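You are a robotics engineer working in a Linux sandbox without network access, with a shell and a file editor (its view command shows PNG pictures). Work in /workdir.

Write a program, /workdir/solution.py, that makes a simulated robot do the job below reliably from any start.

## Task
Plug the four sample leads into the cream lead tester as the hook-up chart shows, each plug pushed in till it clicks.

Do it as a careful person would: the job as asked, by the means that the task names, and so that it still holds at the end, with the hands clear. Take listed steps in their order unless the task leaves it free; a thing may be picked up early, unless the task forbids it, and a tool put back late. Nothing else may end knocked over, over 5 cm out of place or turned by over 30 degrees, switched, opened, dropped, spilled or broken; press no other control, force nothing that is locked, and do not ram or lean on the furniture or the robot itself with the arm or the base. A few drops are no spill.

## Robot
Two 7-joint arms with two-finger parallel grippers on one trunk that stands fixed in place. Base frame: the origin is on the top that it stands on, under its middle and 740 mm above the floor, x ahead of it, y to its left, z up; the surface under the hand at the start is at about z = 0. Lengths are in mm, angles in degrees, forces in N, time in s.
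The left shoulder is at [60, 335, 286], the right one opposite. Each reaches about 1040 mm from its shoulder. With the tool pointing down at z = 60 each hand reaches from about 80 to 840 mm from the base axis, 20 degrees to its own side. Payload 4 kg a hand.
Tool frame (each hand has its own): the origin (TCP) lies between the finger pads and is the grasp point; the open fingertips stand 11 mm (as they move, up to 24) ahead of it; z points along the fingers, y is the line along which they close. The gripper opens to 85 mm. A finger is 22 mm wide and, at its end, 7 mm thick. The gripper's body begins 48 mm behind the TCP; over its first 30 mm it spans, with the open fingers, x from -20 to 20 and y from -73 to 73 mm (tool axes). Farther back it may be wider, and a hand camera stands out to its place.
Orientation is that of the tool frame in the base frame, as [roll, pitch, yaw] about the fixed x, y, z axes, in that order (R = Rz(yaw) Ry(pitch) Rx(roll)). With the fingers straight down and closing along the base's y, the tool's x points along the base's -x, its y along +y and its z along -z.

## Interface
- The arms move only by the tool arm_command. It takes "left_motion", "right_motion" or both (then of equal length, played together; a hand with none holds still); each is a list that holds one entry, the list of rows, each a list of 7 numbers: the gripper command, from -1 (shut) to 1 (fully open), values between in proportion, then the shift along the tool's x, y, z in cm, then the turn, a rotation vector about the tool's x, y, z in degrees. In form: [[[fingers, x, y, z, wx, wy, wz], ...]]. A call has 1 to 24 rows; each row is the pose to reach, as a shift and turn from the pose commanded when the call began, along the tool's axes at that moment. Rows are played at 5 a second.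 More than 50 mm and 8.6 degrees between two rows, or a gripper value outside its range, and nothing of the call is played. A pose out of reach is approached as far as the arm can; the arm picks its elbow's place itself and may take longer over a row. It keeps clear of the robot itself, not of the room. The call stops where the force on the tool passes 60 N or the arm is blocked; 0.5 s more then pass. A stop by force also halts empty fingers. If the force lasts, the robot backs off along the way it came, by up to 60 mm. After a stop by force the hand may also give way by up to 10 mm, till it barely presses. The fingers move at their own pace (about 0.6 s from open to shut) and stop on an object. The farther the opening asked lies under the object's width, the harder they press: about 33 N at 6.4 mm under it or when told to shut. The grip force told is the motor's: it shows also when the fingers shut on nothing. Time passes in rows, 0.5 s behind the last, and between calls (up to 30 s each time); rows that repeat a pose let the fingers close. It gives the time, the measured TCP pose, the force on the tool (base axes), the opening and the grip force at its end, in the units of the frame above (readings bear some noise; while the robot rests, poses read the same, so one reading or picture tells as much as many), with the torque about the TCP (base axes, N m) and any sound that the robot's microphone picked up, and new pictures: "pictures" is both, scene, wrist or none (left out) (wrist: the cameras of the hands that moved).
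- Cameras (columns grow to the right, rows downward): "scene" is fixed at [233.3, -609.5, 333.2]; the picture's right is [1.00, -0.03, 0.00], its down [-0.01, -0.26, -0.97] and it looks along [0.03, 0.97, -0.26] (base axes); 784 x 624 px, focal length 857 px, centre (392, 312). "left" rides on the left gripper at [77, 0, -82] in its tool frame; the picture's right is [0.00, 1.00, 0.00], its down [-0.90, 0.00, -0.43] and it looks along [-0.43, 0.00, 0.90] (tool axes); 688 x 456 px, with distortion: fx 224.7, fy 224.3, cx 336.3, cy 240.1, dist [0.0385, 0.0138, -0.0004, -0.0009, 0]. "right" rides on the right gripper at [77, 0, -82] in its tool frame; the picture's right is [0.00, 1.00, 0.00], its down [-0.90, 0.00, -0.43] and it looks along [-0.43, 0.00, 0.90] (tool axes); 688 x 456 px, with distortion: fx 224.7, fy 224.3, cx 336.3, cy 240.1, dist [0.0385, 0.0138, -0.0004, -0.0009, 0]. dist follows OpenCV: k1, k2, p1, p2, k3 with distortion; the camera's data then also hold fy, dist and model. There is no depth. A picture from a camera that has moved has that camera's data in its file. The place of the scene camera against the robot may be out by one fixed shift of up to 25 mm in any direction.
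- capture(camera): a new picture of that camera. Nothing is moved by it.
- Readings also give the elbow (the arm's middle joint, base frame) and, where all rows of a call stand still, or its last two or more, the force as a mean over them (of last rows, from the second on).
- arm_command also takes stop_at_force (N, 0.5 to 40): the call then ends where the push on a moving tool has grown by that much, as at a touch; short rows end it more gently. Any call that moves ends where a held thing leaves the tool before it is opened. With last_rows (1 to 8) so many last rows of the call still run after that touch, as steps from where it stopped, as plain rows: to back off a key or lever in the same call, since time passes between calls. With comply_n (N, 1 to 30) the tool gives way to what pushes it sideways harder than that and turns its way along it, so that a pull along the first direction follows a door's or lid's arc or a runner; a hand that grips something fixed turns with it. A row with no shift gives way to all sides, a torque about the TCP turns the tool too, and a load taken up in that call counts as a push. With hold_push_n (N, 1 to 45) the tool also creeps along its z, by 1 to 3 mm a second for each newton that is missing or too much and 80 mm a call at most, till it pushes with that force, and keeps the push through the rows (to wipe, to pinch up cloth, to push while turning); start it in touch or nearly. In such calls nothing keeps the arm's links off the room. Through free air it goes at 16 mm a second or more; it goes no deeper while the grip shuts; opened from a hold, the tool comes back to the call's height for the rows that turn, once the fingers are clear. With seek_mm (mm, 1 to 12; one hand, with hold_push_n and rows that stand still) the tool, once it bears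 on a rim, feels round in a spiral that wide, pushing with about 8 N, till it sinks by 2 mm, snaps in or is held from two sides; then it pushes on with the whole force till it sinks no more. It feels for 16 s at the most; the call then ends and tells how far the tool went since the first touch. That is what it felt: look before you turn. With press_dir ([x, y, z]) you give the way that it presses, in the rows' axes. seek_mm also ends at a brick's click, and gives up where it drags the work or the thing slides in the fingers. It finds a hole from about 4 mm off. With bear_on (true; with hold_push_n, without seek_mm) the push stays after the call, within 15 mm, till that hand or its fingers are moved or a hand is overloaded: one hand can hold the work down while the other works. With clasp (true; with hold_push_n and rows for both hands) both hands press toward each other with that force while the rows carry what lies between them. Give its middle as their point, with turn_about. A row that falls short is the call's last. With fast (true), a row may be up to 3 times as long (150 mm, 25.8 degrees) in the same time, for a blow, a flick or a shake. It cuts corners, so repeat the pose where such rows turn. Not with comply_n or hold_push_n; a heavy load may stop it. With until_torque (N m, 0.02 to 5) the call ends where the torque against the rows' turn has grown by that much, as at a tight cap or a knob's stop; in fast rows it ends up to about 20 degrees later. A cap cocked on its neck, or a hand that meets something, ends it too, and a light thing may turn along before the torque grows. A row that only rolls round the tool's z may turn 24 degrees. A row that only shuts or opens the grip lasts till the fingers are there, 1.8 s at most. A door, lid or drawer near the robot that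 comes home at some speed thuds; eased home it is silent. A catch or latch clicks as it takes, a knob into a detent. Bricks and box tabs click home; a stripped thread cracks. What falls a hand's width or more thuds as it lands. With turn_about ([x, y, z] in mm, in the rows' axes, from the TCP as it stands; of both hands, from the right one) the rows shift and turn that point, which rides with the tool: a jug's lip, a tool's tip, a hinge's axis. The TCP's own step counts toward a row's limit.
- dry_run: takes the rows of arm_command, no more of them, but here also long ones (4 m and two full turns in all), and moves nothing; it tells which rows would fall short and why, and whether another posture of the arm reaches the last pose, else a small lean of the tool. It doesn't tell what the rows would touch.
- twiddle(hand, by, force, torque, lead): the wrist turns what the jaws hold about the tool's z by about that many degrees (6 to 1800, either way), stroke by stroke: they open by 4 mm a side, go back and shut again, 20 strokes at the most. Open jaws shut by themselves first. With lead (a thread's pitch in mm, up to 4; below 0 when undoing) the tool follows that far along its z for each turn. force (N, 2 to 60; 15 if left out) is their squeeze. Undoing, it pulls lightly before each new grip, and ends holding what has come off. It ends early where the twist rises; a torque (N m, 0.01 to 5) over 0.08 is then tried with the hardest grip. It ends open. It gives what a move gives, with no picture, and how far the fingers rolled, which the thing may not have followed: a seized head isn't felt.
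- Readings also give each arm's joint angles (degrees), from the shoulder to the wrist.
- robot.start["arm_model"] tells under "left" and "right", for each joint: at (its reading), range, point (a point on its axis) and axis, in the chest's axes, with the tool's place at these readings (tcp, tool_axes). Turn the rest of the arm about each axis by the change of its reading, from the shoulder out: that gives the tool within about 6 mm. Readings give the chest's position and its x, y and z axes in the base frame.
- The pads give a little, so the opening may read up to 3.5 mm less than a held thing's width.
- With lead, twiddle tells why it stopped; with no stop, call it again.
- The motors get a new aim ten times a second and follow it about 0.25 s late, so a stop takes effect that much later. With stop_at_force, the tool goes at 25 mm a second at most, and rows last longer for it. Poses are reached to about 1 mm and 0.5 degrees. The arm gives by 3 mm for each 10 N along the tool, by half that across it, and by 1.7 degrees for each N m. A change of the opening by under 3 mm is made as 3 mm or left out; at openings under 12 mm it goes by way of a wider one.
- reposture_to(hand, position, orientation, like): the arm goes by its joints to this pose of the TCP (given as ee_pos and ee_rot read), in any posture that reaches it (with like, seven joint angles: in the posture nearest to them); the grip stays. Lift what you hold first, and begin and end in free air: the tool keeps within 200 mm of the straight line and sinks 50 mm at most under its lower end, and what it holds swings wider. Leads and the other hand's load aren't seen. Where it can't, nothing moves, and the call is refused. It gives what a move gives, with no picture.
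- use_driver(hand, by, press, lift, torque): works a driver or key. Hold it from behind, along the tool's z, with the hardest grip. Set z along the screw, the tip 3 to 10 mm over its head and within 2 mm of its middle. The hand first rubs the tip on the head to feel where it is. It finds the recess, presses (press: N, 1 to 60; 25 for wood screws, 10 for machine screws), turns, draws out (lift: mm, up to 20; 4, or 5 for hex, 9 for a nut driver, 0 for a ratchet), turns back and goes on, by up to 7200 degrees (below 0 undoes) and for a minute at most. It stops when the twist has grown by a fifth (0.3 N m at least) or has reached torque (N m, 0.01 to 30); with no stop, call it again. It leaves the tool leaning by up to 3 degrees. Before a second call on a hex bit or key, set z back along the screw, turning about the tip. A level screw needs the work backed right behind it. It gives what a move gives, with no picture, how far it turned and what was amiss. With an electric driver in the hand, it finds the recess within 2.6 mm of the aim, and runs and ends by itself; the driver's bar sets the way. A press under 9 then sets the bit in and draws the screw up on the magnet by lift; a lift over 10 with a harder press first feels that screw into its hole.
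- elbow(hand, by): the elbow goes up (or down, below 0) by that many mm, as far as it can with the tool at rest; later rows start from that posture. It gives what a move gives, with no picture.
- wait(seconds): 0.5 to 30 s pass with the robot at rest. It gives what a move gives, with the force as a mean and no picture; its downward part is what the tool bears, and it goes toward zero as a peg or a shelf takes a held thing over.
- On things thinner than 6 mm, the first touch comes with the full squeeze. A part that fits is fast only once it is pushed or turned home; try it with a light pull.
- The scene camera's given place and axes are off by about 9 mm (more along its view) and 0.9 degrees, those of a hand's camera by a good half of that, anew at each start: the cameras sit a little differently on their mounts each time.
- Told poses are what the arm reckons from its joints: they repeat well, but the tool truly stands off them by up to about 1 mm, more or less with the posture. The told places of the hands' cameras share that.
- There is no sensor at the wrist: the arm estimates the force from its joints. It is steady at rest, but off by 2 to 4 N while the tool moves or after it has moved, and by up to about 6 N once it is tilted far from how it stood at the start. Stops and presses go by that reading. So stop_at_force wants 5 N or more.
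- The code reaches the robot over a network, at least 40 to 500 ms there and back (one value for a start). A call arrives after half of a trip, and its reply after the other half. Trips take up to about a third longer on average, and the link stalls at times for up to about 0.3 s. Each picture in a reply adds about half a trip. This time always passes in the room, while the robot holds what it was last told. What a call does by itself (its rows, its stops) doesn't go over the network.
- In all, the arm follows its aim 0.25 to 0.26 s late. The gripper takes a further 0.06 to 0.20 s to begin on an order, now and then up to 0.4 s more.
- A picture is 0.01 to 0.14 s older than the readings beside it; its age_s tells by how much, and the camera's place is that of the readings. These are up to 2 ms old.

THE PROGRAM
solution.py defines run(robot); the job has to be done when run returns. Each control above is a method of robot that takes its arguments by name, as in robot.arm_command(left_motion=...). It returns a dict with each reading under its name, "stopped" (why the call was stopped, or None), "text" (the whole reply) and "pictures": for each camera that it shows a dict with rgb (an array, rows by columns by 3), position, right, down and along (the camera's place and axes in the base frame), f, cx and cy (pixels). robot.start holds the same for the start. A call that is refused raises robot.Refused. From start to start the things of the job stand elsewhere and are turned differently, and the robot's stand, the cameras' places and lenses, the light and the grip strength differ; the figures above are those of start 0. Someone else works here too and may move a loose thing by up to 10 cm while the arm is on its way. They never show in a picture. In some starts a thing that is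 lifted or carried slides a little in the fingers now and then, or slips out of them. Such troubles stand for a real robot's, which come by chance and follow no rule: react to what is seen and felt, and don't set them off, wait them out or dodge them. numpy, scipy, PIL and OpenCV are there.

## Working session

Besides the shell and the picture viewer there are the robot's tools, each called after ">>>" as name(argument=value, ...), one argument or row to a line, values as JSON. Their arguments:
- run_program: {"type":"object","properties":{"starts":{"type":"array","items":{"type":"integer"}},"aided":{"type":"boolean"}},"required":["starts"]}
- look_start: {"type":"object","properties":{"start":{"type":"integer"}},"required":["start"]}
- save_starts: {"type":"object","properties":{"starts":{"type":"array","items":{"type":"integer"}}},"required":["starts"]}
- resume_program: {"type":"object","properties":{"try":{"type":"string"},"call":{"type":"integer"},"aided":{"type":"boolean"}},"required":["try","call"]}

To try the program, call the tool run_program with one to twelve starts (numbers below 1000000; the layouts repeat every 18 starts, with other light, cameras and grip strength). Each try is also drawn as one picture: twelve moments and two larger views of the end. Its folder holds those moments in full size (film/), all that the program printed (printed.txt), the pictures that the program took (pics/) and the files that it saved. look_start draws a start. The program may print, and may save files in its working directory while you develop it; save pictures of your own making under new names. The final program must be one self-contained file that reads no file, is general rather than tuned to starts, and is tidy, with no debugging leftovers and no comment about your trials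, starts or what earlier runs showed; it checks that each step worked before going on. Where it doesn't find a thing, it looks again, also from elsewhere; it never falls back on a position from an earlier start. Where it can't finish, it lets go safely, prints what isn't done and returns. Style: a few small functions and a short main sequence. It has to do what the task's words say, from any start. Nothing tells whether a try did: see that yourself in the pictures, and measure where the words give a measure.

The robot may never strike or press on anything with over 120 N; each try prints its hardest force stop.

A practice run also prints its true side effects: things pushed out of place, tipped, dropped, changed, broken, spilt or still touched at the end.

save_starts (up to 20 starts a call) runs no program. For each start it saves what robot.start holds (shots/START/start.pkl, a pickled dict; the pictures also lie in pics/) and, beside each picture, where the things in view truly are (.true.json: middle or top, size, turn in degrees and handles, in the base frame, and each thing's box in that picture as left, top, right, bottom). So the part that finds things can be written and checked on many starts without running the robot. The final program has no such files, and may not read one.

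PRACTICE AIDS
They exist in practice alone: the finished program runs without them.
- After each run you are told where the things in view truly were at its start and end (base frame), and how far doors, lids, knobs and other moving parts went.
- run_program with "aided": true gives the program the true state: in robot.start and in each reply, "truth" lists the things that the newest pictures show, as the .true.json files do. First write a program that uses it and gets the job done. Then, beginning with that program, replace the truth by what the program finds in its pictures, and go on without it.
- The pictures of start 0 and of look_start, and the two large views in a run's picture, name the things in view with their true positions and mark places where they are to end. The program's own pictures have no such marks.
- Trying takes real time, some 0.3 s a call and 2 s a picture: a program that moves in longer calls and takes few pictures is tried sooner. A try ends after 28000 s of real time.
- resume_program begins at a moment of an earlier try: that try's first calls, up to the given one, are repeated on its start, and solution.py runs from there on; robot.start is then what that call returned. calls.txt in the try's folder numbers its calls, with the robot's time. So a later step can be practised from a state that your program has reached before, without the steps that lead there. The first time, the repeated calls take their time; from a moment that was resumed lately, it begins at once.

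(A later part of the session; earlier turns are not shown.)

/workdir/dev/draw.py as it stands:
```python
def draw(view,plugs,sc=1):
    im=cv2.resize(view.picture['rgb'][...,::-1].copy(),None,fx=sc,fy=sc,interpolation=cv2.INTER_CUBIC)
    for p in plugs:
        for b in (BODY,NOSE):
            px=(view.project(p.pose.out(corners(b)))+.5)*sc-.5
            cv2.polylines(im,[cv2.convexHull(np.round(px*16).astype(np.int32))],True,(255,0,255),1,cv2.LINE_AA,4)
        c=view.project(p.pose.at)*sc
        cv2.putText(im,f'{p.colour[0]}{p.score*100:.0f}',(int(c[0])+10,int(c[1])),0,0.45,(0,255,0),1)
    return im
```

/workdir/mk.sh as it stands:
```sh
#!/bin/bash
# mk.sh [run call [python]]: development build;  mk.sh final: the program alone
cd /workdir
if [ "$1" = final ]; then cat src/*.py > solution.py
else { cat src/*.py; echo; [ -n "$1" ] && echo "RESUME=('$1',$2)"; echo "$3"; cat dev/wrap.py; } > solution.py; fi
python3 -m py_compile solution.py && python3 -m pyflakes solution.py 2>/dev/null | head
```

```bash
cd /workdir && cat src/50_steps.py; cat dev/wrap.py; cat dev/s.sh
```

```text
# ---------------------------------------------------------------- the steps of the job

LOOKOUTS = [(310, 0), (260, 150), (260, -150), (380, 0), (250, 0)]  # points from above which the tester is sought


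class Job:
    """The hands, and what is known of the tester, the chart and the plugs."""

    def __init__(self, robot):
        self.hands = [Hand(robot, side) for side in ("left", "right")]
        self.worker = self.tester = self.labels = self.chart = None
        self.seated, self.proud = {}, {}  # by socket: the colour of its plug, and how far that is short of home
        self.others = []  # the loose plugs beside the one in work
        self.begun = []  # the colours of the leads that were picked up, the latest last
        self.forget_attempts()
        self.failures = Counter()

    def forget_attempts(self):
        """Since the last click: where plugs were gone for, the grasps tried, and the places used for setting down."""
        self.missed, self.tried, self.spots = [], [], []

    def in_front(self, x, y, z, yaw=0.0, lean=0.0, roll=0.0):
        """A place given in the tester's frame."""
        return place_at(self.tester.out([x, y, z]), self.tester.yaw + yaw, lean, roll)

    @property
    def helper(self):
        return self.hands[self.worker is self.hands[0]]

    def call_in(self, hand):
        """Make a hand the working one, with the other out of its way."""
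        self.worker = hand
        if not self.helper.parked:
            self.helper.park()
        if hand.parked:
            hand.come_in()

    def free(self, colour):
        """The sockets that still wait for a lead."""
        return [name for name in self.chart[colour] if name not in self.seated]

    def missing(self):
        return [name for name in SOCKET_Y if name not in self.seated or name in self.proud]


def locate_tester(job, x, y):
    """The tester's rough pose, from high above a point."""
    rough = find_tester(job.worker.look_from(place_at([x, y, 280], 0, 25)))
    if not rough:
        raise Trouble("the tester is not in view")
    job.tester = rough


def calibrate(job, x, y):
    """Find the tester, and the true place of the working hand's camera, from several views of the sockets."""
    hand, away = job.worker, job.worker.outward
    locate_tester(job, x, y)
    places = [(-25, 0, 135, 0, 25), (-25, -away * 20, 125, away * 35, 20), (-70, -away * 50, 125, away * 75, 0),
              (-25, -away * 90, 125, 0, 0), (-25, away * 40, 125, 0, 0), (0, 0, 160, 0, 12)]
    views = [hand.look_from(job.in_front(*place)) for place in places]
    job.tester, hand.mount = fit_tester(views, job.tester, socket_frames(), rough=True, calibrate=True)
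    job.labels = top_labels(View(views[-1].picture, hand.mount), job.tester)


def look_at_chart(job, y, yaw, lean):
    job.chart = read_chart(job.worker.look_from(job.in_front(0, y, 250, yaw, lean)), job.tester, job.labels)


def prepare(job):
    """Bring both arms into their postures, calibrate both cameras and read the chart."""
    for hand in sorted(job.hands, key=lambda hand: -hand.outward * hand.place[1]):
        hand.park()
    for hand in job.hands:
        job.call_in(hand)
        first_success(partial(calibrate, job), LOOKOUTS)
    first_success(partial(look_at_chart, job), [(0, 0, 60), (0, 15, 66), (0, -15, 66), (80, 0, 55), (-80, 0, 55)])


def refind_tester(job, x, y):
    locate_tester(job, x, y)
    view = job.worker.look_from(job.in_front(0, 0, 160, 0, 12))
    job.tester, _ = fit_tester([view], job.tester, job.labels, rough=True)


def overview(job):
    """Two pictures of the bench before the tester; they bring the tester's pose up to date."""
    views = [job.worker.look_from(job.in_front(-45, y * job.worker.outward, 190)) for y in (110, -110)]
    job.tester, _ = fit_tester(views, job.tester, job.labels)
    return views


def survey(job):
    """Check the seated plugs and list the loose ones; while some are missing, look from further places."""
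    try:
        views = overview(job)
    except Trouble:
        first_success(partial(refind_tester, job), LOOKOUTS)
        views = overview(job)
    gaps = {name: seat_gap(views, job.tester, name) for name in job.seated}
    job.seated = {name: colour for name, colour in job.seated.items() if gaps[name] is not None}
    job.proud = {name: gaps[name] for name in job.seated if gaps[name] >= 2}
    wanted = [colour for colour in COLOURS for _ in job.free(colour)]
    if not wanted:
        return []
    found = [plug for view in views for plug in loose_plugs(view, job.tester, job.seated, wanted)]
    for x, y, yaw in ((0, -240, -15), (0, 240, 15), (-10, 0, 0), (-110, 0, 0)):
        if sum(plug.score > 0.78 for plug in sort_out(views, found, wanted)) == len(wanted):
            break
        views.append(job.worker.look_from(job.in_front(x, y, 190, yaw)))
        found += loose_plugs(views[-1], job.tester, job.seated, wanted)
    return sort_out(views, found, wanted)


def inspect(job, plug):
    """A close look at a plug and its lead from four places."""
    flat, views = flat_pose(*plug.pose.at[:2], plug.pose.yaw), []
    for x, y in ((60, -50), (60, 50), (-15, 35), (-15, -35)):
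        point = job.tester.into(flat.out([x, y, TRAVEL_Z]))
        point[0] = min(point[0], max(35, job.tester.into(flat.at)[0]))
        views.append(job.worker.look_from(place_at(job.tester.out(point), flat.yaw), 50))
    seen = measure_plug(views, job.tester, plug)
    shares = boot_shares(views, seen.pose)
    likeliest = max(shares, key=shares.get)
    if shares[likeliest] > shares[seen.colour] + 0.6 and job.free(likeliest):
        seen.colour = likeliest
    least = 1.05 if job.failures[plug.colour] < 2 else 0.85
    if seen.score + plug.score < least or shares[likeliest] > shares[seen.colour] + 0.75:
        raise Trouble(f"the {plug.colour} plug is not where it was seen")
    return seen, views


def close_on(hand, grasp):
    """Go in along the grasp's way and shut the fingers; returns how far above the grasp they were held up."""
    hand.go(*grasp.way, stride=8, slack=3, stop_at_force=10)
    if grasp.crowded:
        hand.grip(grasp.snug + EDGING)
    hand.grip(grasp.snug)
    hand.play([grasp.place] * 3)
    short = hand.actual[2] - grasp.place[2]
    if short > 5:
        raise Trouble("something lies under the fingertips")
    if short > 2.2:
        hand.play([moved(hand.actual, UP)] * 2)
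    hand.grip(0)
    if not (11 if grasp.square else 1.5) < hand.width < grasp.snug - 0.5:
        raise Trouble(f"the fingers shut to {hand.width} mm, which is no hold on the plug")
    return short


def pick(job, plug, grasp):
    """Take the plug and lift it a little. Returns its pose in the hand, and whether it is fit for plugging in."""
    hand, entry = job.worker, grasp.way[0]
    hand.opening = grasp.opening
    job.tried.append(grasp)
    hand.go(at_height(entry, TRAVEL_Z), at_height(entry, 100))
    try:
        short = close_on(hand, grasp)
    except Trouble:
        hand.grip(grasp.opening)
        hand.go(*(at_height(place, max(hand.place[2], entry[2])) for place in (hand.place, entry)), stride=8)
        raise
    frame = upright(hand.actual)
    held = Pose(frame.into(plug.pose.at), frame.axes.T @ plug.pose.axes)
    if grasp.square:
        held = Pose(held.at * [1, 0, 1], turn("y", grasp.lean))
    fit = grasp.square and short <= 2.2 and 13.5 < hand.width < 15.5
    hand.go(*[moved(place, 2 * UP) for place in grasp.way[::-1][:4 if grasp.square else 1]], stride=8, stop_at_force=8)
    return held, fit


def shift_to_free_spot(job, held):
    """Carry the held plug away from the tester and over a free spot, as far as its lead lets it go."""
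    hand = job.worker
    pose = upright(hand.place).carrying(held)
    away = job.tester.axes[:, 0] * min(-55 - job.tester.into(pose.at)[0], 0)
    shifts = away, (free_spot(job, pose) - pose.at) * [1, 1, 0]
    with suppress(Trouble):
        hand.go(*(moved(hand.place, shift) for shift in shifts), stride=8, stop_at_force=8)


def set_down(hand):
    with suppress(Trouble):
        hand.go(moved(hand.place, UP * min(3 - lowest_tip(upright(hand.place)), 0)), stride=8, stop_at_force=7)
    hand.let_go()


def put_back(hand, path):
    """Take the held plug back along the path by which it came, so that its lead does not cross others anew."""
    reached = np.argmin([np.linalg.norm((place - hand.place)[:3]) for place in path])
    with suppress(Trouble):
        hand.go(*path[max(reached - 1, 0)::-1], stride=8, stop_at_force=8)
    set_down(hand)


def tip_over(job, held):
    """Roll a plug that was taken on its narrow side so that it falls flat, each time the other way round."""
    hand, first = job.worker, -(-1) ** len(job.spots)
    point = np.array([*upright(hand.place).out(held.at)[:2], 26])
    drawn_back = lambda place, by: moved(place, by * upright(place).axes[:, 2])
    for way, yaw in itertools.product((first, -first), job.tester.yaw + np.array([0, 30, -30, 55, -55])):
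        level, rolled, beyond = (holding(held, Pose(point, turn("ZX", yaw, way * roll))) for roll in (0, 55, 63))
        if (gripper_gap(rolled, 30, job.tester.out(surface(TESTER))) > 5
                and hand.reaches(level, beyond, drawn_back(beyond, 50))):
            hand.go(at_height(hand.place, level[2]), level, rolled, stop_at_force=20)
            hand.grip(30)
            hand.go(drawn_back(rolled, 25), moved(level, 45 * UP), stop_at_force=20)
            break
    hand.let_go()


def facing(job, held, name, gap=21.0):
    """The place that has the held plug's nose straight before a socket, gap short of the face."""
    return holding(held, seat(job.tester, name, gap + np.ptp(NOSE[:, 0])))


def bear_down(hand, ahead):
    """Press on what lies just under the fingertips with about 45 N, and lean against a push that will come."""
    if not hand.play([moved(hand.place, -4 * row * UP) for row in range(1, 6)], stop_at_force=8)["stopped"]:
        raise Trouble("the helping hand found nothing to bear on")
    rest = hand.force
    for lean in (0, 12, 12):
        load = hand.force - rest
        down, back = np.clip([0.4 * (45 - load[2]), 0.5 * (lean - load @ ahead)], -5, 12)
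        hand.play([moved(hand.place, -down * UP - back * ahead)] * 3)
    if hand.force[2] - rest[2] < 25:
        raise Trouble("the helping hand does not bear on the tester")


@contextmanager
def tester_held(job, name):
    """The other hand presses its fingertips on the tester's top, beside the working hand."""
    helper, out = job.helper, job.helper.outward
    touch = job.in_front(65, out * min(out * SOCKET_Y[name] + 90, 150), TOP + 7, roll=-35 * out)
    touch[:3] = upright(touch).out([0, 0, 27])
    clear = moved(touch, [0, out * 150, 110])
    helper.opening = 0
    try:
        helper.go(at_height(moved(clear, [0, out * 60, 0]), 330), clear, stride=48, slack=30)
        helper.go(moved(touch, [0, out * 12, 25]), touch, stride=25)
        bear_down(helper, job.tester.axes[:, 0])
        yield
    finally:
        helper.go(moved(helper.actual, [0, 0, 8]), moved(helper.actual, [0, out * 8, 40]), clear, stride=25, slack=30)
        helper.park()


def look_at_nose(job, held, name):
    """Hold the plug before its socket, and follow it if it has slid in the fingers. Returns the view and its pose."""
    hand, slid, lean = job.worker, 0.0, job.worker.place[4]
    for _ in range(3):
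        now = held.nudged([slid, 0, 0, 0, 0, 0])
        view = hand.go(moved(facing(job, now, name), -0.45 * lean * UP), stride=6, picture=True)
        shift = nose_shift(view, upright(hand.actual).carrying(now))
        if abs(shift) < 2.5 + lean / 10 and slid + shift > -4.5 - lean / 20:
            return view, now
        if lean > 22:  # from so low a camera, a slide cannot be told from a change of height
            break
        slid = np.clip(slid + shift, -4, 10)
    raise Trouble("the plug has slid too far in the fingers")


def aim(job, held, name, colour):
    """Check the plug in the hand, and correct the tester's pose by the socket, which shows between the fingers."""
    view, held = look_at_nose(job, held, name)
    shares, frames = boot_shares([view], upright(job.worker.actual).carrying(held)), socket_frames()
    if max(shares, key=shares.get) != colour:
        raise Trouble(f"the plug in the hand is not the {colour} one")
    spots, point = spot_marks(view, job.tester, frames, least=0.5), job.tester.out(frames.point(name))
    if name not in spots:
        raise Trouble(f"socket {name} does not show in front of the plug")
    shift = least_squares(lambda xy: view.project(point + [*xy, 0]) - spots[name], [0, 0]).x
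    job.tester = Pose(job.tester.at + [*shift, 0], job.tester.axes)
    return held


def rocking(place):
    """Places that rock the hand back and forth about the fingertips, which straightens a plug that jams."""
    pivots = [upright(place).nudged([0, 0, -19, 0, -angle, 0]) for angle in (4, 8, 8, 4, 0)]
    return [place_of(pivot.nudged([0, 0, 19, 0, 0, 0])) for pivot in pivots]


def push(job, start):
    """Push the plug straight in from a place, in small steps that give way sideways; True if it clicks."""
    hand, axes = job.worker, job.tester.axes
    hand.go(moved(start, -2 * axes[:, 0]), stride=10, slack=12)
    rest, force, depth, rocked = hand.force, np.zeros(3), -3.0, False
    hand.go(start + 0.8 * (hand.place - hand.actual), slack=12)
    for _ in range(16):
        if -force[0] > 18 and not rocked:
            reply, rocked = hand.play(rocking(hand.place)), True
        else:
            target = moved(hand.place, axes @ [4.5, *(0.2 * force[1:])])
            target[3:] += 0.7 * (start - hand.actual)[3:]
            reply = hand.play([(hand.place + target) / 2, target, target, target])
        force, before, depth = (hand.force - rest) @ axes, depth, (hand.actual - start)[:3] @ axes[:, 0] - 3
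        on_rim = depth < min(before + 0.4, 1.6)
        if "snap" in reply["text"] or reply["stopped"] or -force[0] > (14 if on_rim else 38) or depth > 16:
            break
    easing = hand.play([(hand.place + hand.actual) / 2, hand.actual, hand.actual])
    if "snap" in reply["text"] + easing["text"]:
        return True
    hand.go(moved(hand.place, -16 * axes[:, 0]), stride=5, slack=12)
    if reply["stopped"] or depth > 16:
        raise Trouble("the plug was pushed all the way without a click")
    return False


def insert(job, held, name, colour):
    """With the tester held, push the plug in till it clicks; if it meets the rim or jams, try a little off the aim."""
    hand = job.worker
    with tester_held(job, name):
        for aside, up in ((0, 0), (0, 2), (0, -2), (1.8, 0.5), (-1.8, 0.5), (0, 4), (0, -4)):
            aimed = aim(job, held, name, colour)
            job.seated[name] = colour
            if push(job, moved(facing(job, aimed, name, 3), job.tester.axes @ [0, aside, up])):
                break
        else:
            raise Trouble(f"the {colour} plug did not click into socket {name}")
    hand.grip(24)
    hand.go(moved(hand.place, -3 * job.tester.axes[:, 0]), slack=12)
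    hand.let_go()
    job.forget_attempts()


def choose_hand(job, plug, name):
    """A hand that reaches the plug well, if possible the working one."""
    x, y, _ = job.tester.into(plug.pose.at)
    places = [place_at(job.tester.out([before, y, 0]), plug.pose.yaw) for before in (x, -110 if x > -50 else x)]
    places.append(job.in_front(-30, SOCKET_Y[name], 0))
    return min(job.hands, key=lambda hand: max(0.5, *map(hand.strain, places))
               - 0.1 * (hand is job.worker) - 0.001 * hand.outward * SOCKET_Y[name] * (not job.missed))


def plug_in(job, plug, name):
    """Plug one end of a lead in and return True; if it lies badly for that, only move it to a better place."""
    hand = choose_hand(job, plug, name)
    job.missed.append(plug.pose.at)
    job.call_in(hand)
    plug, views = inspect(job, plug)
    if name not in job.chart[plug.colour]:
        name = min(job.free(plug.colour), key=lambda name: np.linalg.norm(seat(job.tester, name).at - plug.pose.at))
    course = lead_course(views, plug)
    grasp = plan_grasp(job, views, plug, course)
    held, fit = pick(job, plug, grasp)
    job.begun.append(plug.colour)
    if not fit:
        if propped(course):
            hand.feel_to(moved(hand.place, 55 * UP), 5)
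        shift_to_free_spot(job, held)
        if grasp.square and hand.width < 13.5:
            tip_over(job, held)
        else:
            set_down(hand)
        return False
    path = carry_path(job, hand.place, facing(job, held, name), plug.colour)
    try:
        hand.go(*path, stride=8, stop_at_force=8)
        insert(job, held, name, plug.colour)
    except Trouble:
        if hand.opening == 0 and hand.width > 9:
            put_back(hand, path)
        raise
    return True


def press_home(job, name):
    """Take a plug that stands out of its socket, and plug it in anew."""
    hand, pose = job.worker, seat(job.tester, name, job.proud[name])
    place = body_grasp(pose)
    hand.opening = 22
    hand.go(at_height(place, TRAVEL_Z))
    hand.go(place, stride=8, slack=3, stop_at_force=10)
    hand.grip(0)
    insert(job, Pose(upright(place).into(pose.at), np.eye(3)), name, job.seated[name])


def work(job):
    """Look and plug in till a look shows all eight plugs at home; after a round without a click, change hands."""
    clicked = True
    for rounds_left in reversed(range(45)):
        hand, clicked, colour = job.worker if clicked else job.helper, False, None
        try:
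            job.call_in(hand)
            plugs = survey(job)
            if not job.missing() or not rounds_left or job.failures.total() >= 18:
                return
            if job.proud:
                press_home(job, min(job.proud))
            else:
                plug, name = next_move(job, plugs)
                colour, job.others = plug.colour, [other for other in plugs if other is not plug]
                clicked = plug_in(job, plug, name)
        except Trouble as trouble:
            print(trouble)
            job.failures[colour] += 1
            job.worker.let_go()


def run(robot):
    job = Job(robot)
    try:
        prepare(job)
        work(job)
    except Trouble as trouble:
        print(trouble)
    for hand in job.hands:
        if not hand.parked:
            with suppress(Trouble):
                hand.let_go()
                hand.park()
    missing = job.missing()
    print(f"Not done: no plug is home in socket {', '.join(missing)}." if missing else "All four leads are plugged in.")

# ---- development logging (not part of the final program)
import pickle,time,builtins,traceback,re,copy
np.set_printoptions(precision=1,suppress=True,linewidth=220)
LOG=open('log.txt','w'); REC=[]; SPY=None; STATES={}
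RESUME=globals().get('RESUME')
def log(*a): builtins.print(*a,file=LOG,flush=True)
def brief(t): return re.sub(r'[;:] the commanded pose.*?(\)|$)',r'\1',str(t)).replace('the force on the tool changed by as much as was asked','touch').replace('stopped in ','')
def print(*a):
    a=[brief(x) for x in a]; log('PRINT',SPY.n if SPY else '',*a); builtins.print(*a)
class Spy:
    def __init__(s,r): s.r=r; s.start=r.start; s.Refused=r.Refused; s.truth=None; s.n=0; s.last=r.start; s.pics=[]
    def __getattr__(s,k):
        f=getattr(s.r,k)
        def g(**kw):
            try: out=f(**kw)
            except s.Refused as e: log('REFUSED',s.n,k,e); raise
            s.n+=1; s.last=out
            if out.get('pictures') and 'truth' in out: s.truth=out['truth']['things'] if isinstance(out['truth'],dict) else out['truth']
            for side,p in (out.get('pictures') or {}).items(): s.pics.append(0); p['tag']=f'p{len(s.pics)}'; p['truth']=[x for x in s.truth or [] if 'lead' in x['name']]
            extra=[brief(l) for l in out['text'].split('\n') if not l.startswith(('left_','right_','chest','clock','right joints','left joints','stops so far','heard: snap'))]
            if kw.get('stop_at_force')==8 and len(kw.get('left_motion',kw.get('right_motion'))[0])==5 and out['stopped']: extra=[]
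            st=[l for l in out['text'].split('\n') if l.startswith('stops so far')]
            F=[np.linalg.norm(out.get(h+'_contact_force',[0])) for h in ('left','right')]
            if max(F)>57 or re.search(r'passed|60 N|blocked',str(out.get('stopped'))): extra=['HARD',np.round(F),brief(out['stopped']),st]
            if k=='dry_run': extra=[e[:60] for e in extra]
            if extra: log('      #',s.n,k[:4],str(extra)[:200])
            return out
        return g
def tplug(at):
    P=[x for x in SPY.truth or [] if 'plug' in x['name']]
    return min(P,key=lambda x:np.linalg.norm(at-np.array(x['centre']))) if P else None
def tstr(at):
    t=tplug(at)
    return f"TRUE {t['name'][:3]} {np.array(t['centre'])-at} yaw {wrap(t['yaw']+90):.0f} tilt {t['tilt']} {t.get('foot_top_z')}" if t else ''
def slim(v):
    p={k:x for k,x in v.picture.items() if k!='rgb'}; p['mount']=v.mount; return p
def hook(name,after):
    f=globals()[name]
    def g(*a,**k):
        r=f(*a,**k)
        try: after(r,*a,**k)
        except Exception: log(traceback.format_exc())
        return r
    globals()[name]=g
def P3(p): return (p.at,p.axes)
def state(job):
    return dict(tester=P3(job.tester),labels=job.labels.strip,chart=job.chart,seated=dict(job.seated),tried=[(g.place,g.square) for g in job.tried],worker=job.worker.side,begun=list(job.begun),spots=list(job.spots),
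      others=[(P3(p.pose),p.colour) for p in job.others],hands=[(h.mount,h.opening,h.place.copy()) for h in job.hands])
def restore(job,S):
    job.tester=Pose(*S['tester']); job.labels=Marks(np.array([16.0,0.0,TOP]),np.array([1.0,0,0]),12,12,S['labels']); job.chart=S['chart']; job.seated=S['seated']; job.begun=S.get('begun',[]); job.spots=S.get('spots',[]); job.tried=[Grasp(0,t[0],27,t[1]) for t in S['tried'] if len(t)==2]
    for h,(m,o,p) in zip(job.hands,S['hands']):
        h.mount,h.opening,h.place,h.parked=m,o,p,h.side!=S['worker']
        if h.side==S['worker']: job.worker=h
hook('calibrate',lambda r,job,*a: log('calib',SPY.n,job.worker.side,job.tester.out([45,0,0]),round(job.tester.yaw,1),job.worker.mount,[x['centre'] for x in SPY.truth or [] if 'tester' in x['name']]))
hook('look_at_chart',lambda r,job,*a: log('chart',SPY.n,' '.join(c[0]+''.join(n) for c,n in job.chart.items())))
hook('loose_plugs',lambda r,view,tester,seated,c: REC.append(('loose',slim(view),P3(tester),dict(seated))))
_survey=survey
def survey(job):
    if len(STATES)>=globals().get('LIMIT',99): raise SystemExit
    STATES[SPY.n]=state(job); n=SPY.n; r=_survey(job)
    log('SURVEY',n,f"p{len(SPY.pics)} {SPY.last['clock']:.0f}s",job.tester.at[:2],round(job.tester.yaw,1),''.join(sorted(job.seated)),job.proud or '',' '.join(f"{p.colour[0]}({job.tester.into(p.pose.at)[0]:.0f},{job.tester.into(p.pose.at)[1]:.0f},{p.pose.yaw:.0f}{'|%d'%(p.score*100) if p.score<.9 else ''})" for p in r))
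    return r
hook('next_move',lambda r,job,plugs: log(' move',r[0].colour,job.tester.into(r[0].pose.at)[:2],'->',r[1]))
def _m(r,views,tester,guess):
    REC.append(('measure',[slim(v) for v in views],P3(guess.pose),P3(tester),guess.colour))
    log('  inspect',views[0].picture['tag'],r.colour,round(float(r.score),2),'z%.1f'%r.pose.at[2],r.pose.angles,tstr(r.pose.out([-1,0,0])))
hook('measure_plug',_m)
_plan=plan_grasp
def plan_grasp(job,views,plug,course):
    REC.append(('grasp',[slim(v) for v in views],P3(plug.pose),plug.colour,state(job)))
    t0=time.process_time(); g=_plan(job,views,plug,course); w=g.way
    log('  grasp',len([r for r in REC if r[0]=='grasp'])-1,job.worker.side[0],'SQ' if g.square else 'TUG','crowded'*int(g.crowded),'cost %.0f'%g.cost,plug.pose.into(g.place[:3]),g.place[3:],g.opening,'entry',((w[0]-w[-1])[:3]@turn('z',w[0][3]))[:2],len(course),'PROPPED %d'%max(p.at[2] for p in course[:10]) if propped(course) else '','%.1fs'%(time.process_time()-t0))
    return g
def _p(r,job,*a):
    if not r[1]: log('  held',SPY.n,r[0].at,r[1],job.worker.width)
hook('pick',_p)
hook('tip_over',lambda r,job,held,*a: log('  tip over',SPY.n,job.tester.into(job.worker.place[:3])[:2],a))
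hook('shift_to_free_spot',lambda r,job,held: log('  shifted',SPY.n,job.tester.into(upright(job.worker.place).out(held.at))[:2],'spot',job.spots[-1][:2]))
hook('put_back',lambda r,*a: log('  put back',SPY.n))
_spot=spot_marks
def spot_marks(view,tester,marks,least=.74):
    r=_spot(view,tester,marks,least); globals()['LASTVIEW']=view; return r
_nose=look_at_nose
def look_at_nose(job,held,name):
    h=job.worker; go=h.go; V=[]
    def g(*a,**k): V.append(go(*a,**k)); return V[-1]
    h.go=g; r=None
    try: r=_nose(job,held,name); return r
    finally:
        del h.go
        if V:
            now=r[1] if r else held
            U=upright(h.actual); t=tplug(U.out(now.at)); view=V[-1]
            REC.append(('aim',slim(view),h.actual.copy(),P3(now),P3(job.tester),name,h.width))
            log('  in hand',view.picture['tag'],now.at,h.width,'nose',nose_shift(view,U.carrying(now)),'SLID %.1f'%held.into(now.at)[0] if len(V)>1 else '',*(('ERR',(U.into(np.array(t['centre']))-now.at)@now.axes+[1,0,0],'tilt',t['tilt'],t.get('foot_top_z')) if t else ()))
_bear=bear_down
def bear_down(hand,ahead):
    f=hand.force; _bear(hand,ahead); log('  bear',f,hand.force)
if globals().get('PEEK'):
    _close=close_on
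    def close_on(hand,grasp):
        go=hand.go
        def g(*way,**k):
            for w in way:
                v=go(w,picture=True,**k); p=upright(grasp.place).out([5,0,-19.7]); t=tplug(p)
                log('    peek',v.picture['tag'],(w-grasp.place)[:3]@turn('z',w[3]),(np.array(t['centre'])-p)@turn('z',w[3]),'yaw %.0f'%wrap(t['yaw']+90-w[3]),t['tilt'],t['foot_top_z'])
        hand.go=g
        try: return _close(hand,grasp)
        finally: del hand.go
_push=push
def push(job,start):
    h=job.worker; play=h.play; steps=[]; r=False
    def p(*a,**k):
        r=play(*a,**k); steps.append(((h.actual-start)[:3]@job.tester.axes-[3,0,0],h.force@job.tester.axes,len(a[0]))); return r
    h.play=p
    try: r=_push(job,start); return r
    finally:
        del h.play
        other=[x for x in job.hands if x is not h][0]; end=-1 if r else -2
        if len(steps)>3: log('  push',r,SPY.n,' '.join(f"{'ROCK'*(k==5)}{n[0]:.1f}/{steps[0][1][0]-f[0]:.0f}" for n,f,k in steps[2:end]),'| yz',steps[0][0][1:],steps[1][0][1:],steps[end-1][0][1:],'helper',SPY.last[other.side+'_contact_force'])
_prepare=prepare
def prepare(job):
    if RESUME: restore(job,pickle.load(open(f'/workdir/runs/{RESUME[0]}/states.pkl','rb'))[RESUME[1]]); SPY.n=RESUME[1]
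    else: _prepare(job)
_run=run
def run(robot):
    global SPY
    SPY=Spy(robot)
    try: _run(SPY)
    except SystemExit: pass
    finally: pickle.dump(REC,open('rec.pkl','wb')); pickle.dump(STATES,open('states.pkl','wb'))
#!/bin/bash
# the unusual lines of the logs of one run
for d in /workdir/runs/$1_*; do echo "== $(basename $d) $(grep -c '^SURVEY' $d/log.txt) surveys; max push $(grep -h 'push True' $d/log.txt | grep -o '/[0-9]* ' | tr -d '/ ' | sort -n | tail -1)"
grep -h "False\|TUG\|crowded\|  #\|PRINT\|REFUSED\|Traceback\|shifted\|put back\|ROCK\|SLID\|tip over" $d/log.txt | grep -v "out of reach\|All four\|held.*False" | cut -c1-${2:-150}; done
```

```bash
cd /workdir && ls runs | tail -15; grep -n "SURVEY" runs/027_start61/log.txt | cut -c1-200 | head -12; grep -n "SURVEY" runs/027_start59/log.txt | cut -c1-200; ./mk.sh 027_start61 105 "LIMIT=7"
```

```text
024_start51
024_start53
024_start55
025_start41
026_start41
027_start59
027_start61
027_start62
027_start63
027_start66
027_start68
027_start69
027_start70
027_start73
027_start77
4:SURVEY 23 p21 91s [415.3 -51.7] 2.3   y(-71,-18,-15) y(-59,24,-12) w(-154,-49,-7) b(-59,144,-8|80) r(48,290,28) r(-150,-5,-4|64) b(-66,101,-8|71) w(64,249,-156|82)
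11:SURVEY 62 p32 186s [415.5 -51.7] 2.3 B  y(-71,-18,-16) y(-59,24,-11) b(-73,95,59|74) r(47,290,29|87) w(-154,-49,-5|77) r(63,249,20|79) w(-148,-5,-3|69)
19:SURVEY 105 p43 295s [414.4 -52. ] 2.6 4B  r(64,249,23) y(-71,-18,-13) r(49,290,24) y(-59,25,-15) w(-154,-49,-4) w(-149,-4,-4|76)
35:SURVEY 180 p57 447s [418.6 -49.7] 0.5 4B  y(-38,-15,-20) y(-85,133,15) w(-156,-55,-6|88) r(34,288,29|84) w(-153,-11,-4|82) r(52,249,19|79)
42:SURVEY 219 p68 543s [418.8 -49.6] 0.5 4AB  y(-79,122,39) w(-156,-55,-5) r(51,248,26) r(35,288,28|89) w(-152,-12,-4|78)
49:SURVEY 262 p75 633s [418.4 -49.6] 0.7 14AB  r(52,248,24) r(35,289,27) w(-157,-55,-4) w(-153,-12,-1)
56:SURVEY 301 p82 722s [419.1 -49.6] 0.5 14ABD  r(52,248,26) r(35,289,27) w(-145,-11,80|81)
62:SURVEY 321 p88 774s [418.9 -49.7] 0.5 14ABD  w(-144,-5,82) r(51,248,27|87) r(35,288,28|87)
69:SURVEY 344 p94 831s [418.9 -49.7] 0.5 14ABD  r(51,248,26|89) r(35,289,28) w(-130,1,67|82)
77:SURVEY 369 p100 900s [418.6 -49.5] 0.4 14ABD  r(51,248,26) r(34,288,28) w(-62,43,55|78)
83:SURVEY 392 p108 969s [419.  -49.5] 0.4 14ABD  r(51,248,27|85) r(34,288,28|82) w(-84,38,57|79)
91:SURVEY 429 p119 1078s [419.  -49.3] 0.4 14ABD  r(51,248,27) r(34,288,29|88) w(-63,51,36|72)
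4:SURVEY 23 p17 90s [405.4 121.6] -2.4   b(-52,-19,30) r(-120,73,29) w(-40,-174,21) y(-54,-72,5) y(-45,-109,6) b(-71,17,28) r(-144,111,29) w(-22,-215,22)
11:SURVEY 60 p24 181s [405.4 121.6] -2.4 B  w(-40,-174,20) r(-120,73,29) b(-62,23,34) y(-45,-109,6) r(-144,111,29) w(-22,-215,21) y(-52,-73,1|88)
18:SURVEY 96 p31 269s [405.5 121.5] -2.4 4B  y(-47,-107,-12) r(-120,74,29) w(-40,-174,20) r(-144,111,29) w(-23,-215,21) y(-42,-63,-21)
25:SURVEY 136 p39 372s [404.6 120.7] -2.5 14B  y(-96,-85,-73) r(-121,73,29) w(-40,-174,20) w(-22,-215,23) r(-144,110,30)
32:SURVEY 178 p46 484s [405.2 121.6] -2.4 14AB  w(-40,-174,21) r(-121,74,28) r(-144,111,29) w(-23,-215,22)
41:SURVEY 200 p52 547s [402.7 118.5] -1.4 14AB  r(-132,83,51) w(-41,-171,20) r(-75,-78,-28) w(-24,-212,23)
48:SURVEY 240 p59 646s [403.2 119.3] -1.3 124AB  w(-41,-171,21) r(-82,-65,-53) w(-24,-212,22)
54:SURVEY 260 p65 700s [402.6 118.5] -1.4 124AB  w(-41,-171,20) w(-24,-212,23) r(-202,-0,-91)
61:SURVEY 300 p72 805s [403.2 119.3] -1.3 124ABC  w(-41,-171,20) w(-24,-212,22)
68:SURVEY 340 p79 909s [402.5 118.3] -1.4 1234ABC  w(-84,-105,-55|87)
75:SURVEY 381 p86 1012s [403.2 119.1] -1.2 1234ABCD  
```

>>> resume_program(
  try="027_start61",
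  call=105,
  aided=true,
)

```text
start 61: the program ran to its end; ended at 926 s after 258 calls; force stops 0; side effects: none; picture: runs/028_start61/film.png
truly, at the start (base frame, mm): red sample lead middle [371.0, 184.0, 3.0]; red lead plug middle [449.0, 240.0, 6.0], turned -67.0 degrees; red lead plug middle [466.0, 200.0, 6.0], turned -67.0 degrees; black sample lead middle [252.0, 79.0, 3.0]; black lead plug middle [348.0, 90.0, 6.0], turned -96.0 degrees; black lead plug middle [343.0, 47.0, 6.0], turned -96.0 degrees; yellow sample lead middle [257.0, -33.0, 7.0]; yellow lead plug middle [354.0, -30.0, 6.0], turned -104.0 degrees; yellow lead plug middle [343.0, -72.0, 6.0], turned -104.0 degrees; white sample lead middle [169.0, -79.0, 3.0]; white lead plug middle [264.0, -62.0, 6.0], turned -93.0 degrees; white lead plug middle [262.0, -106.0, 6.0], turned -93.0 degrees; hook-up chart middle [599.0, 26.0, 140.0], turned -88.0 degrees; cream lead tester middle [459.0, -49.0, 40.0], turned -87.0 degrees; green terminal block middle [383.0, -335.0, 20.0], turned -90.0 degrees; orange fuse carrier middle [335.0, -335.0, 20.0], turned -90.0 degrees
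truly, at the end (base frame, mm): red sample lead middle [408.0, 233.0, 6.0]; red lead plug middle [484.0, 172.0, 6.0], turned 65.0 degrees; red lead plug middle [471.0, 212.0, 12.0], turned -42.0 degrees; black sample lead middle [328.0, -85.0, 24.0]; black lead plug middle [412.0, -22.0, 45.0], turned -84.0 degrees; black lead plug middle [419.0, -123.0, 44.0], turned -86.0 degrees; yellow sample lead middle [329.0, -13.0, 26.0]; yellow lead plug middle [403.0, 86.0, 45.0], turned -84.0 degrees; yellow lead plug middle [417.0, -87.0, 45.0], turned -87.0 degrees; white sample lead middle [341.0, -97.0, 37.0]; white lead plug middle [409.0, 15.0, 45.0], turned -85.0 degrees; white lead plug middle [425.0, -195.0, 45.0], turned -86.0 degrees; cream lead tester middle [470.0, -50.0, 40.0], turned -86.0 degrees; hook-up chart middle [599.0, 26.0, 140.0], turned -88.0 degrees; green terminal block middle [383.0, -335.0, 20.0], turned -90.0 degrees; blue relay board middle [335.0, -435.0, 22.0], turned -90.0 degrees
the plug was pushed all the way without a click
```

```bash
cd /workdir && cut -c1-220 runs/028_start61/log.txt
```

```text
      # 108 arm_ ['left hand out of reach, approached as far as the arm can: row 4 (row 4: joint 4 at its end (1 is at the shoulder); short by 17.0 mm and 2.0 degrees)']
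SURVEY 105 p6 295s [414.4 -51.9] 2.5 4B  r(49,290,24) y(-71,-18,-13) r(64,249,22) y(-59,24,-13) w(-154,-48,-4) w(-149,-4,-4|76)
 move yellow [-58.6  23.9] -> 1
  inspect p7 yellow 0.93 z6.0 [-12.4  -0.    0. ] TRUE yel [ 1.   0.6 -0. ] yaw -14 tilt 90 [0.0, 12.0]
  grasp 0 l SQ  cost 6 [-5.  -2.  19.7] [-12.4   0.    0. ] 27 entry [ -0. -24.] 18  0.6s
  bear [1.4 0.4 1.1] [ 8.8 -7.2 42.3]
  in hand p11 [  5.4   0.  -20. ] 14.8 nose 0.5  ERR [0.7 0.2 0.4] tilt 90 [40.0, 52.0]
  push True 139 0.2/3 2.0/10 3.4/13 4.4/18 ROCK8.1/14 | yz [-0.4  0.5] [0.2 0.2] [0.7 0.8] helper [8.6, -7.1, 42.5]
SURVEY 146 p13 380s [414.4 -51.8] 2.6 14B  y(-24,-22,-31) r(49,290,26) w(-154,-48,-4) r(64,249,29) w(-150,-5,1|89)
 move yellow [-23.6 -21.9] -> A
  inspect p14 yellow 0.97 z6.0 [-29.5  -0.    0. ] TRUE yel [-0.3  0.9 -0. ] yaw -30 tilt 90 [0.0, 12.0]
  grasp 1 l TUG  cost 114 [-55.3  -5.   19.1] [-17.5   0.    0. ] 20.0 entry [0. 0.] 18 PROPPED 20 0.3s
  held 158 [ 55.6  -6.5 -19.4] False 1.9
  shifted 160 [-75. -20.] spot [-75. -20.]
SURVEY 166 p22 443s [415.1 -52.1] 2.3 14B  y(-77,-24,-48) w(-154,-48,-2) r(48,289,28|86) w(-154,-13,-10|83) r(63,249,19|78)
 move yellow [-77.1 -24.4] -> A
  inspect p23 yellow 0.89 z6.0 [-46.6   0.    0. ] TRUE yel [-0.8 -0.4  0. ] yaw -46 tilt 88 [0.0, 13.0]
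  grasp 2 r SQ  cost 0 [-5.   0.  19.7] [-46.6  -0.    0. ] 27 entry [0. 0.] 18 PROPPED 18 0.5s
  bear [ 1.2  0.1 -1.2] [ 6.4 10.1 43.7]
  in hand p27 [  5.2   0.  -20.3] 14.8 nose -0.25  ERR [-0.5  0.5  0.1] tilt 88 [39.0, 52.0]
  push True 199 0.4/3 2.0/11 3.4/14 4.2/20 ROCK6.2/18 8.6/21 | yz [ 0.1 -0.2] [0.6 0.1] [-0.1  0.4] helper [6.0, 10.3, 43.9]
SURVEY 206 p33 544s [415.1 -52.1] 2.3 14AB  w(-154,-49,-6) w(-153,-13,-14|88) r(47,289,29|86) r(63,249,19|75)
 move white [-153.8  -48.5] -> D
  inspect p34 white 0.93 z6.0 [-2.6  0.  -0. ] TRUE whi [0.1 0.6 0. ] yaw -3 tilt 90 [0.0, 12.0]
  grasp 3 r SQ  cost 0 [-5.   0.  19.7] [-2.6 -0.  -0. ] 27 entry [  0. -12.] 18  0.5s
  bear [ 1.3 -0.1 -0.4] [ 7.2  9.  39.3]
  in hand p38 [  5.3   0.  -19.8] 14.8 nose -0.75  ERR [-0.5  0.3 -0.3] tilt 90 [39.0, 52.0]
  push True 239 1.2/4 3.4/8 4.9/13 9.2/12 | yz [0.1 0. ] [-0.   0.8] [0.1 0.1] helper [7.0, 9.0, 39.2]
SURVEY 246 p40 622s [415.2 -52. ] 2.3 14ABD  r(48,290,27) r(64,249,24) w(-141,-6,79|83)
 move white [-141.    -5.5] -> 3
  inspect p41 white 0.94 z6.0 [79.6 -0.  -0. ] TRUE whi [-0.6  1.3 -0. ] yaw 80 tilt 90 [0.0, 12.0]
  grasp 4 l TUG  cost 98 [-32.   -0.   19.1] [79.6  0.   0. ] 20.0 entry [-0. 12.] 18  0.6s
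  held 261 [ 31.9   3.9 -21. ] False 3.1
      # 262 arm_ ['row 10 (left hand): touch']
  shifted 262 [-145.8  -58. ] spot [-155.  -70.]
SURVEY 268 p50 694s [415.1 -51.9] 2.3 14ABD  r(48,290,27) w(65,250,-157|77) r(-144,-20,76|51)
 move white [ 65. 250.] -> 3
  inspect p51 white 0.76 z6.9 [-157.     2.7   88.4] TRUE red [-3.5  0.3 -0.9] yaw 23 tilt 90 [0.0, 12.0]
  grasp 5 r SQ  cost 0 [-5.  19.7  0. ] [-157.    -2.7   -1.6] 27 entry [-12.  -0.] 1  0.3s
  bear [-0.2  0.5 -1. ] [ 8.4  5.8 42.8]
  in hand p55 [  4.8   0.  -19.1] 15.1 nose 1.0  ERR [ 1.2  0.  -1.3] tilt 87 [37.0, 50.0]
  push False 311 -0.5/4 2.4/8 4.7/11 6.5/14 7.3/19 ROCK7.3/18 7.3/24 7.4/30 7.5/37 11.5/37 17.4/35 | yz [ 0.4 -0.1] [-0.  -0.1] [-4.2  0.7] helper [4.2, 10.1, 45.6]
  put back 321
PRINT 321 the plug was pushed all the way without a click
      # 328 arm_ ['left hand out of reach, approached as far as the arm can: row 5 (row 5: joint 4 at its end (1 is at the shoulder); short by 28.0 mm and 2.0 degrees)']
SURVEY 325 p59 846s [425.1 -54.2] 4.5 14ABD  r(71,261,-109) r(78,220,-23) w(-156,-12,80)
 move white [-155.6  -12. ] -> 3
  inspect p60 white 0.96 z6.0 [82.7  0.  -0. ] TRUE whi [-0.9  1.6 -0. ] yaw 80 tilt 90 [0.0, 12.0]
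  grasp 6 l SQ  cost 48 [-5.   2.  19.7] [82.7 -0.  -0. ] 27 entry [-0. 24.] 18  0.5s
  bear [0.6 0.7 3. ] [ 9.9 -4.7 45.3]
  in hand p64 [  5.1   0.  -21.4] 15.1 nose 0.25  ERR [ 1.5  0.7 -0.5] tilt 90 [39.0, 52.0]
  push True 356 0.8/1 3.0/5 6.1/7 8.1/10 | yz [-0.1  0.6] [ 0.4 -0.4] [0.6 0.1] helper [9.7, -4.7, 45.5]
```

View /workdir/runs/028_start61/film.png

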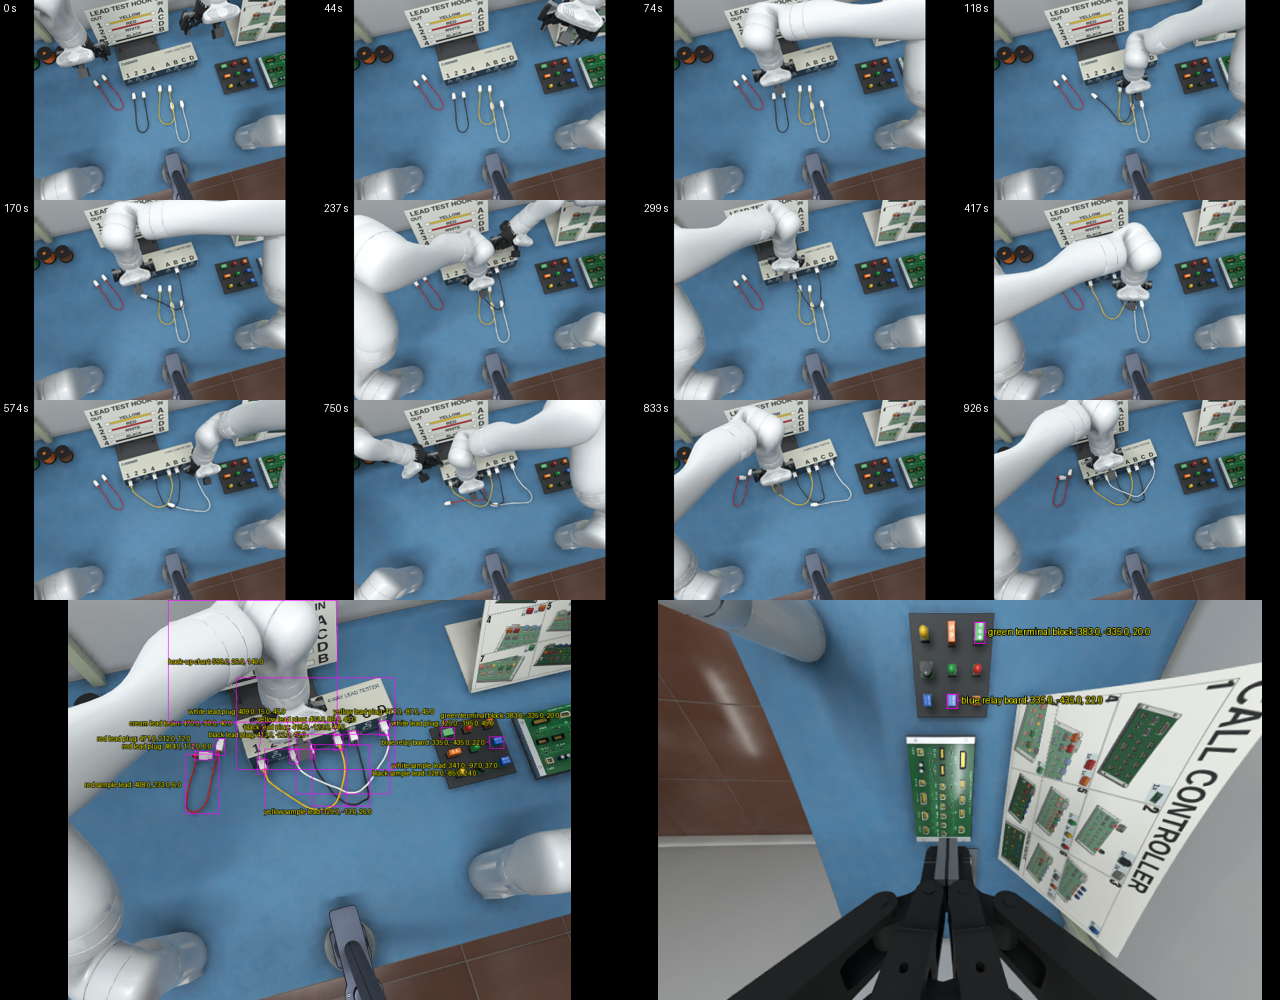

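```bash
cd /workdir && cat dev/p.sh dev/off.py; ls runs/028_start61/pics | grep png | sed -n 44,56p; ls dev
```

```text
#!/bin/bash
# p.sh run K...: file names of the pictures tagged pK
r=$1; shift; for k in "$@"; do c=""; [[ $k == *:* ]] && c=":${k#*:}"; echo "$(ls -v /workdir/runs/$r/pics/*.png | grep -v '/000_' | sed -n "${k%%:*}p")$c"; done
import pickle,glob,time,json,sys
exec(''.join(open(f).read() for f in sorted(glob.glob('/workdir/src/[1-9]*.py'))+['/workdir/dev/draw.py']))
np.set_printoptions(precision=1,suppress=True,linewidth=170)
def pic(path):
    d=json.load(open(path+'.json')); d['rgb']=cv2.imread(path+'.png')[...,::-1].copy(); return d
def eul(p): return Rotation.from_matrix(p.axes).as_euler('ZYX',degrees=True)
_idx={}
def load_view(run,p,mount=None):
    if run not in _idx:
        _idx[run]=[(f[:-5],json.load(open(f))) for f in sorted(glob.glob(f'{run}/pics/*.json')) if 'true' not in f]
        _idx[run]=[(f,d) for f,d in _idx[run] if 'position' in d]
    c=[f for f,d in _idx[run] if np.allclose(d['position'],p['position'],atol=1e-6) and np.allclose(d['right'],p['right'],atol=1e-9) and d.get('age_s')==p.get('age_s')]
    q=dict(p); q['rgb']=cv2.imread(c[0]+'.png')[...,::-1].copy(); q['file']=c[0]
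    return View(q,p['mount'] if mount is None else mount)
def recs(run,kind): return [r[1:] for r in pickle.load(open(run+'/rec.pkl','rb')) if r[0]==kind]
301_left.png
316_right.png
318_right.png
319_right.png
320_right.png
321_right.png
322_right.png
324_right.png
325_right.png
326_right.png
327_right.png
346_right.png
377_left.png
base.py
cam.py
draw.py
e1.py
e2.py
e3.py
e4.py
e5.py
e6.py
ed.py
lay.py
log.py
m.py
mont.py
mounts.pkl
off.py
p.sh
s.sh
t1.py
t10.py
t11.py
t12.py
t13.py
t14.py
t15.py
t16.py
t17.py
t18.py
t19.py
t2.py
t20.py
t21.py
t22.py
t23.py
t24.py
t25.py
t26.py
t27.py
t3.py
t4.py
t5.py
t6.py
t7.py
t8.py
t9.py
wrap.py
```

```bash
cd /workdir && cat dev/m.py; python3 dev/m.py v/a.png 3 0.8 $(dev/p.sh 028_start61 45 46 47 48 49 50 51 53 55)
```

```text
import sys,cv2,numpy as np
out,cols,sc=sys.argv[1],int(sys.argv[2]),float(sys.argv[3])
ims=[]
for f in sys.argv[4:]:
    crop=None
    if ':' in f: f,c=f.split(':'); crop=list(map(int,c.split(',')))
    im=cv2.imread(f)
    if crop: im=im[crop[1]:crop[3],crop[0]:crop[2]]
    im=cv2.resize(im,None,fx=sc,fy=sc,interpolation=cv2.INTER_CUBIC if sc>1 else cv2.INTER_AREA)
    cv2.putText(im,f.split('/')[-1][:-4],(3,14),0,0.5,(0,0,255),1); ims.append(im)
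h=max(i.shape[0] for i in ims);w=max(i.shape[1] for i in ims)
ims=[cv2.copyMakeBorder(i,0,h-i.shape[0],0,w-i.shape[1],0) for i in ims]
while len(ims)%cols: ims.append(np.zeros_like(ims[0]))
cv2.imwrite(out,np.vstack([np.hstack(ims[r:r+cols]) for r in range(0,len(ims),cols)]))
```

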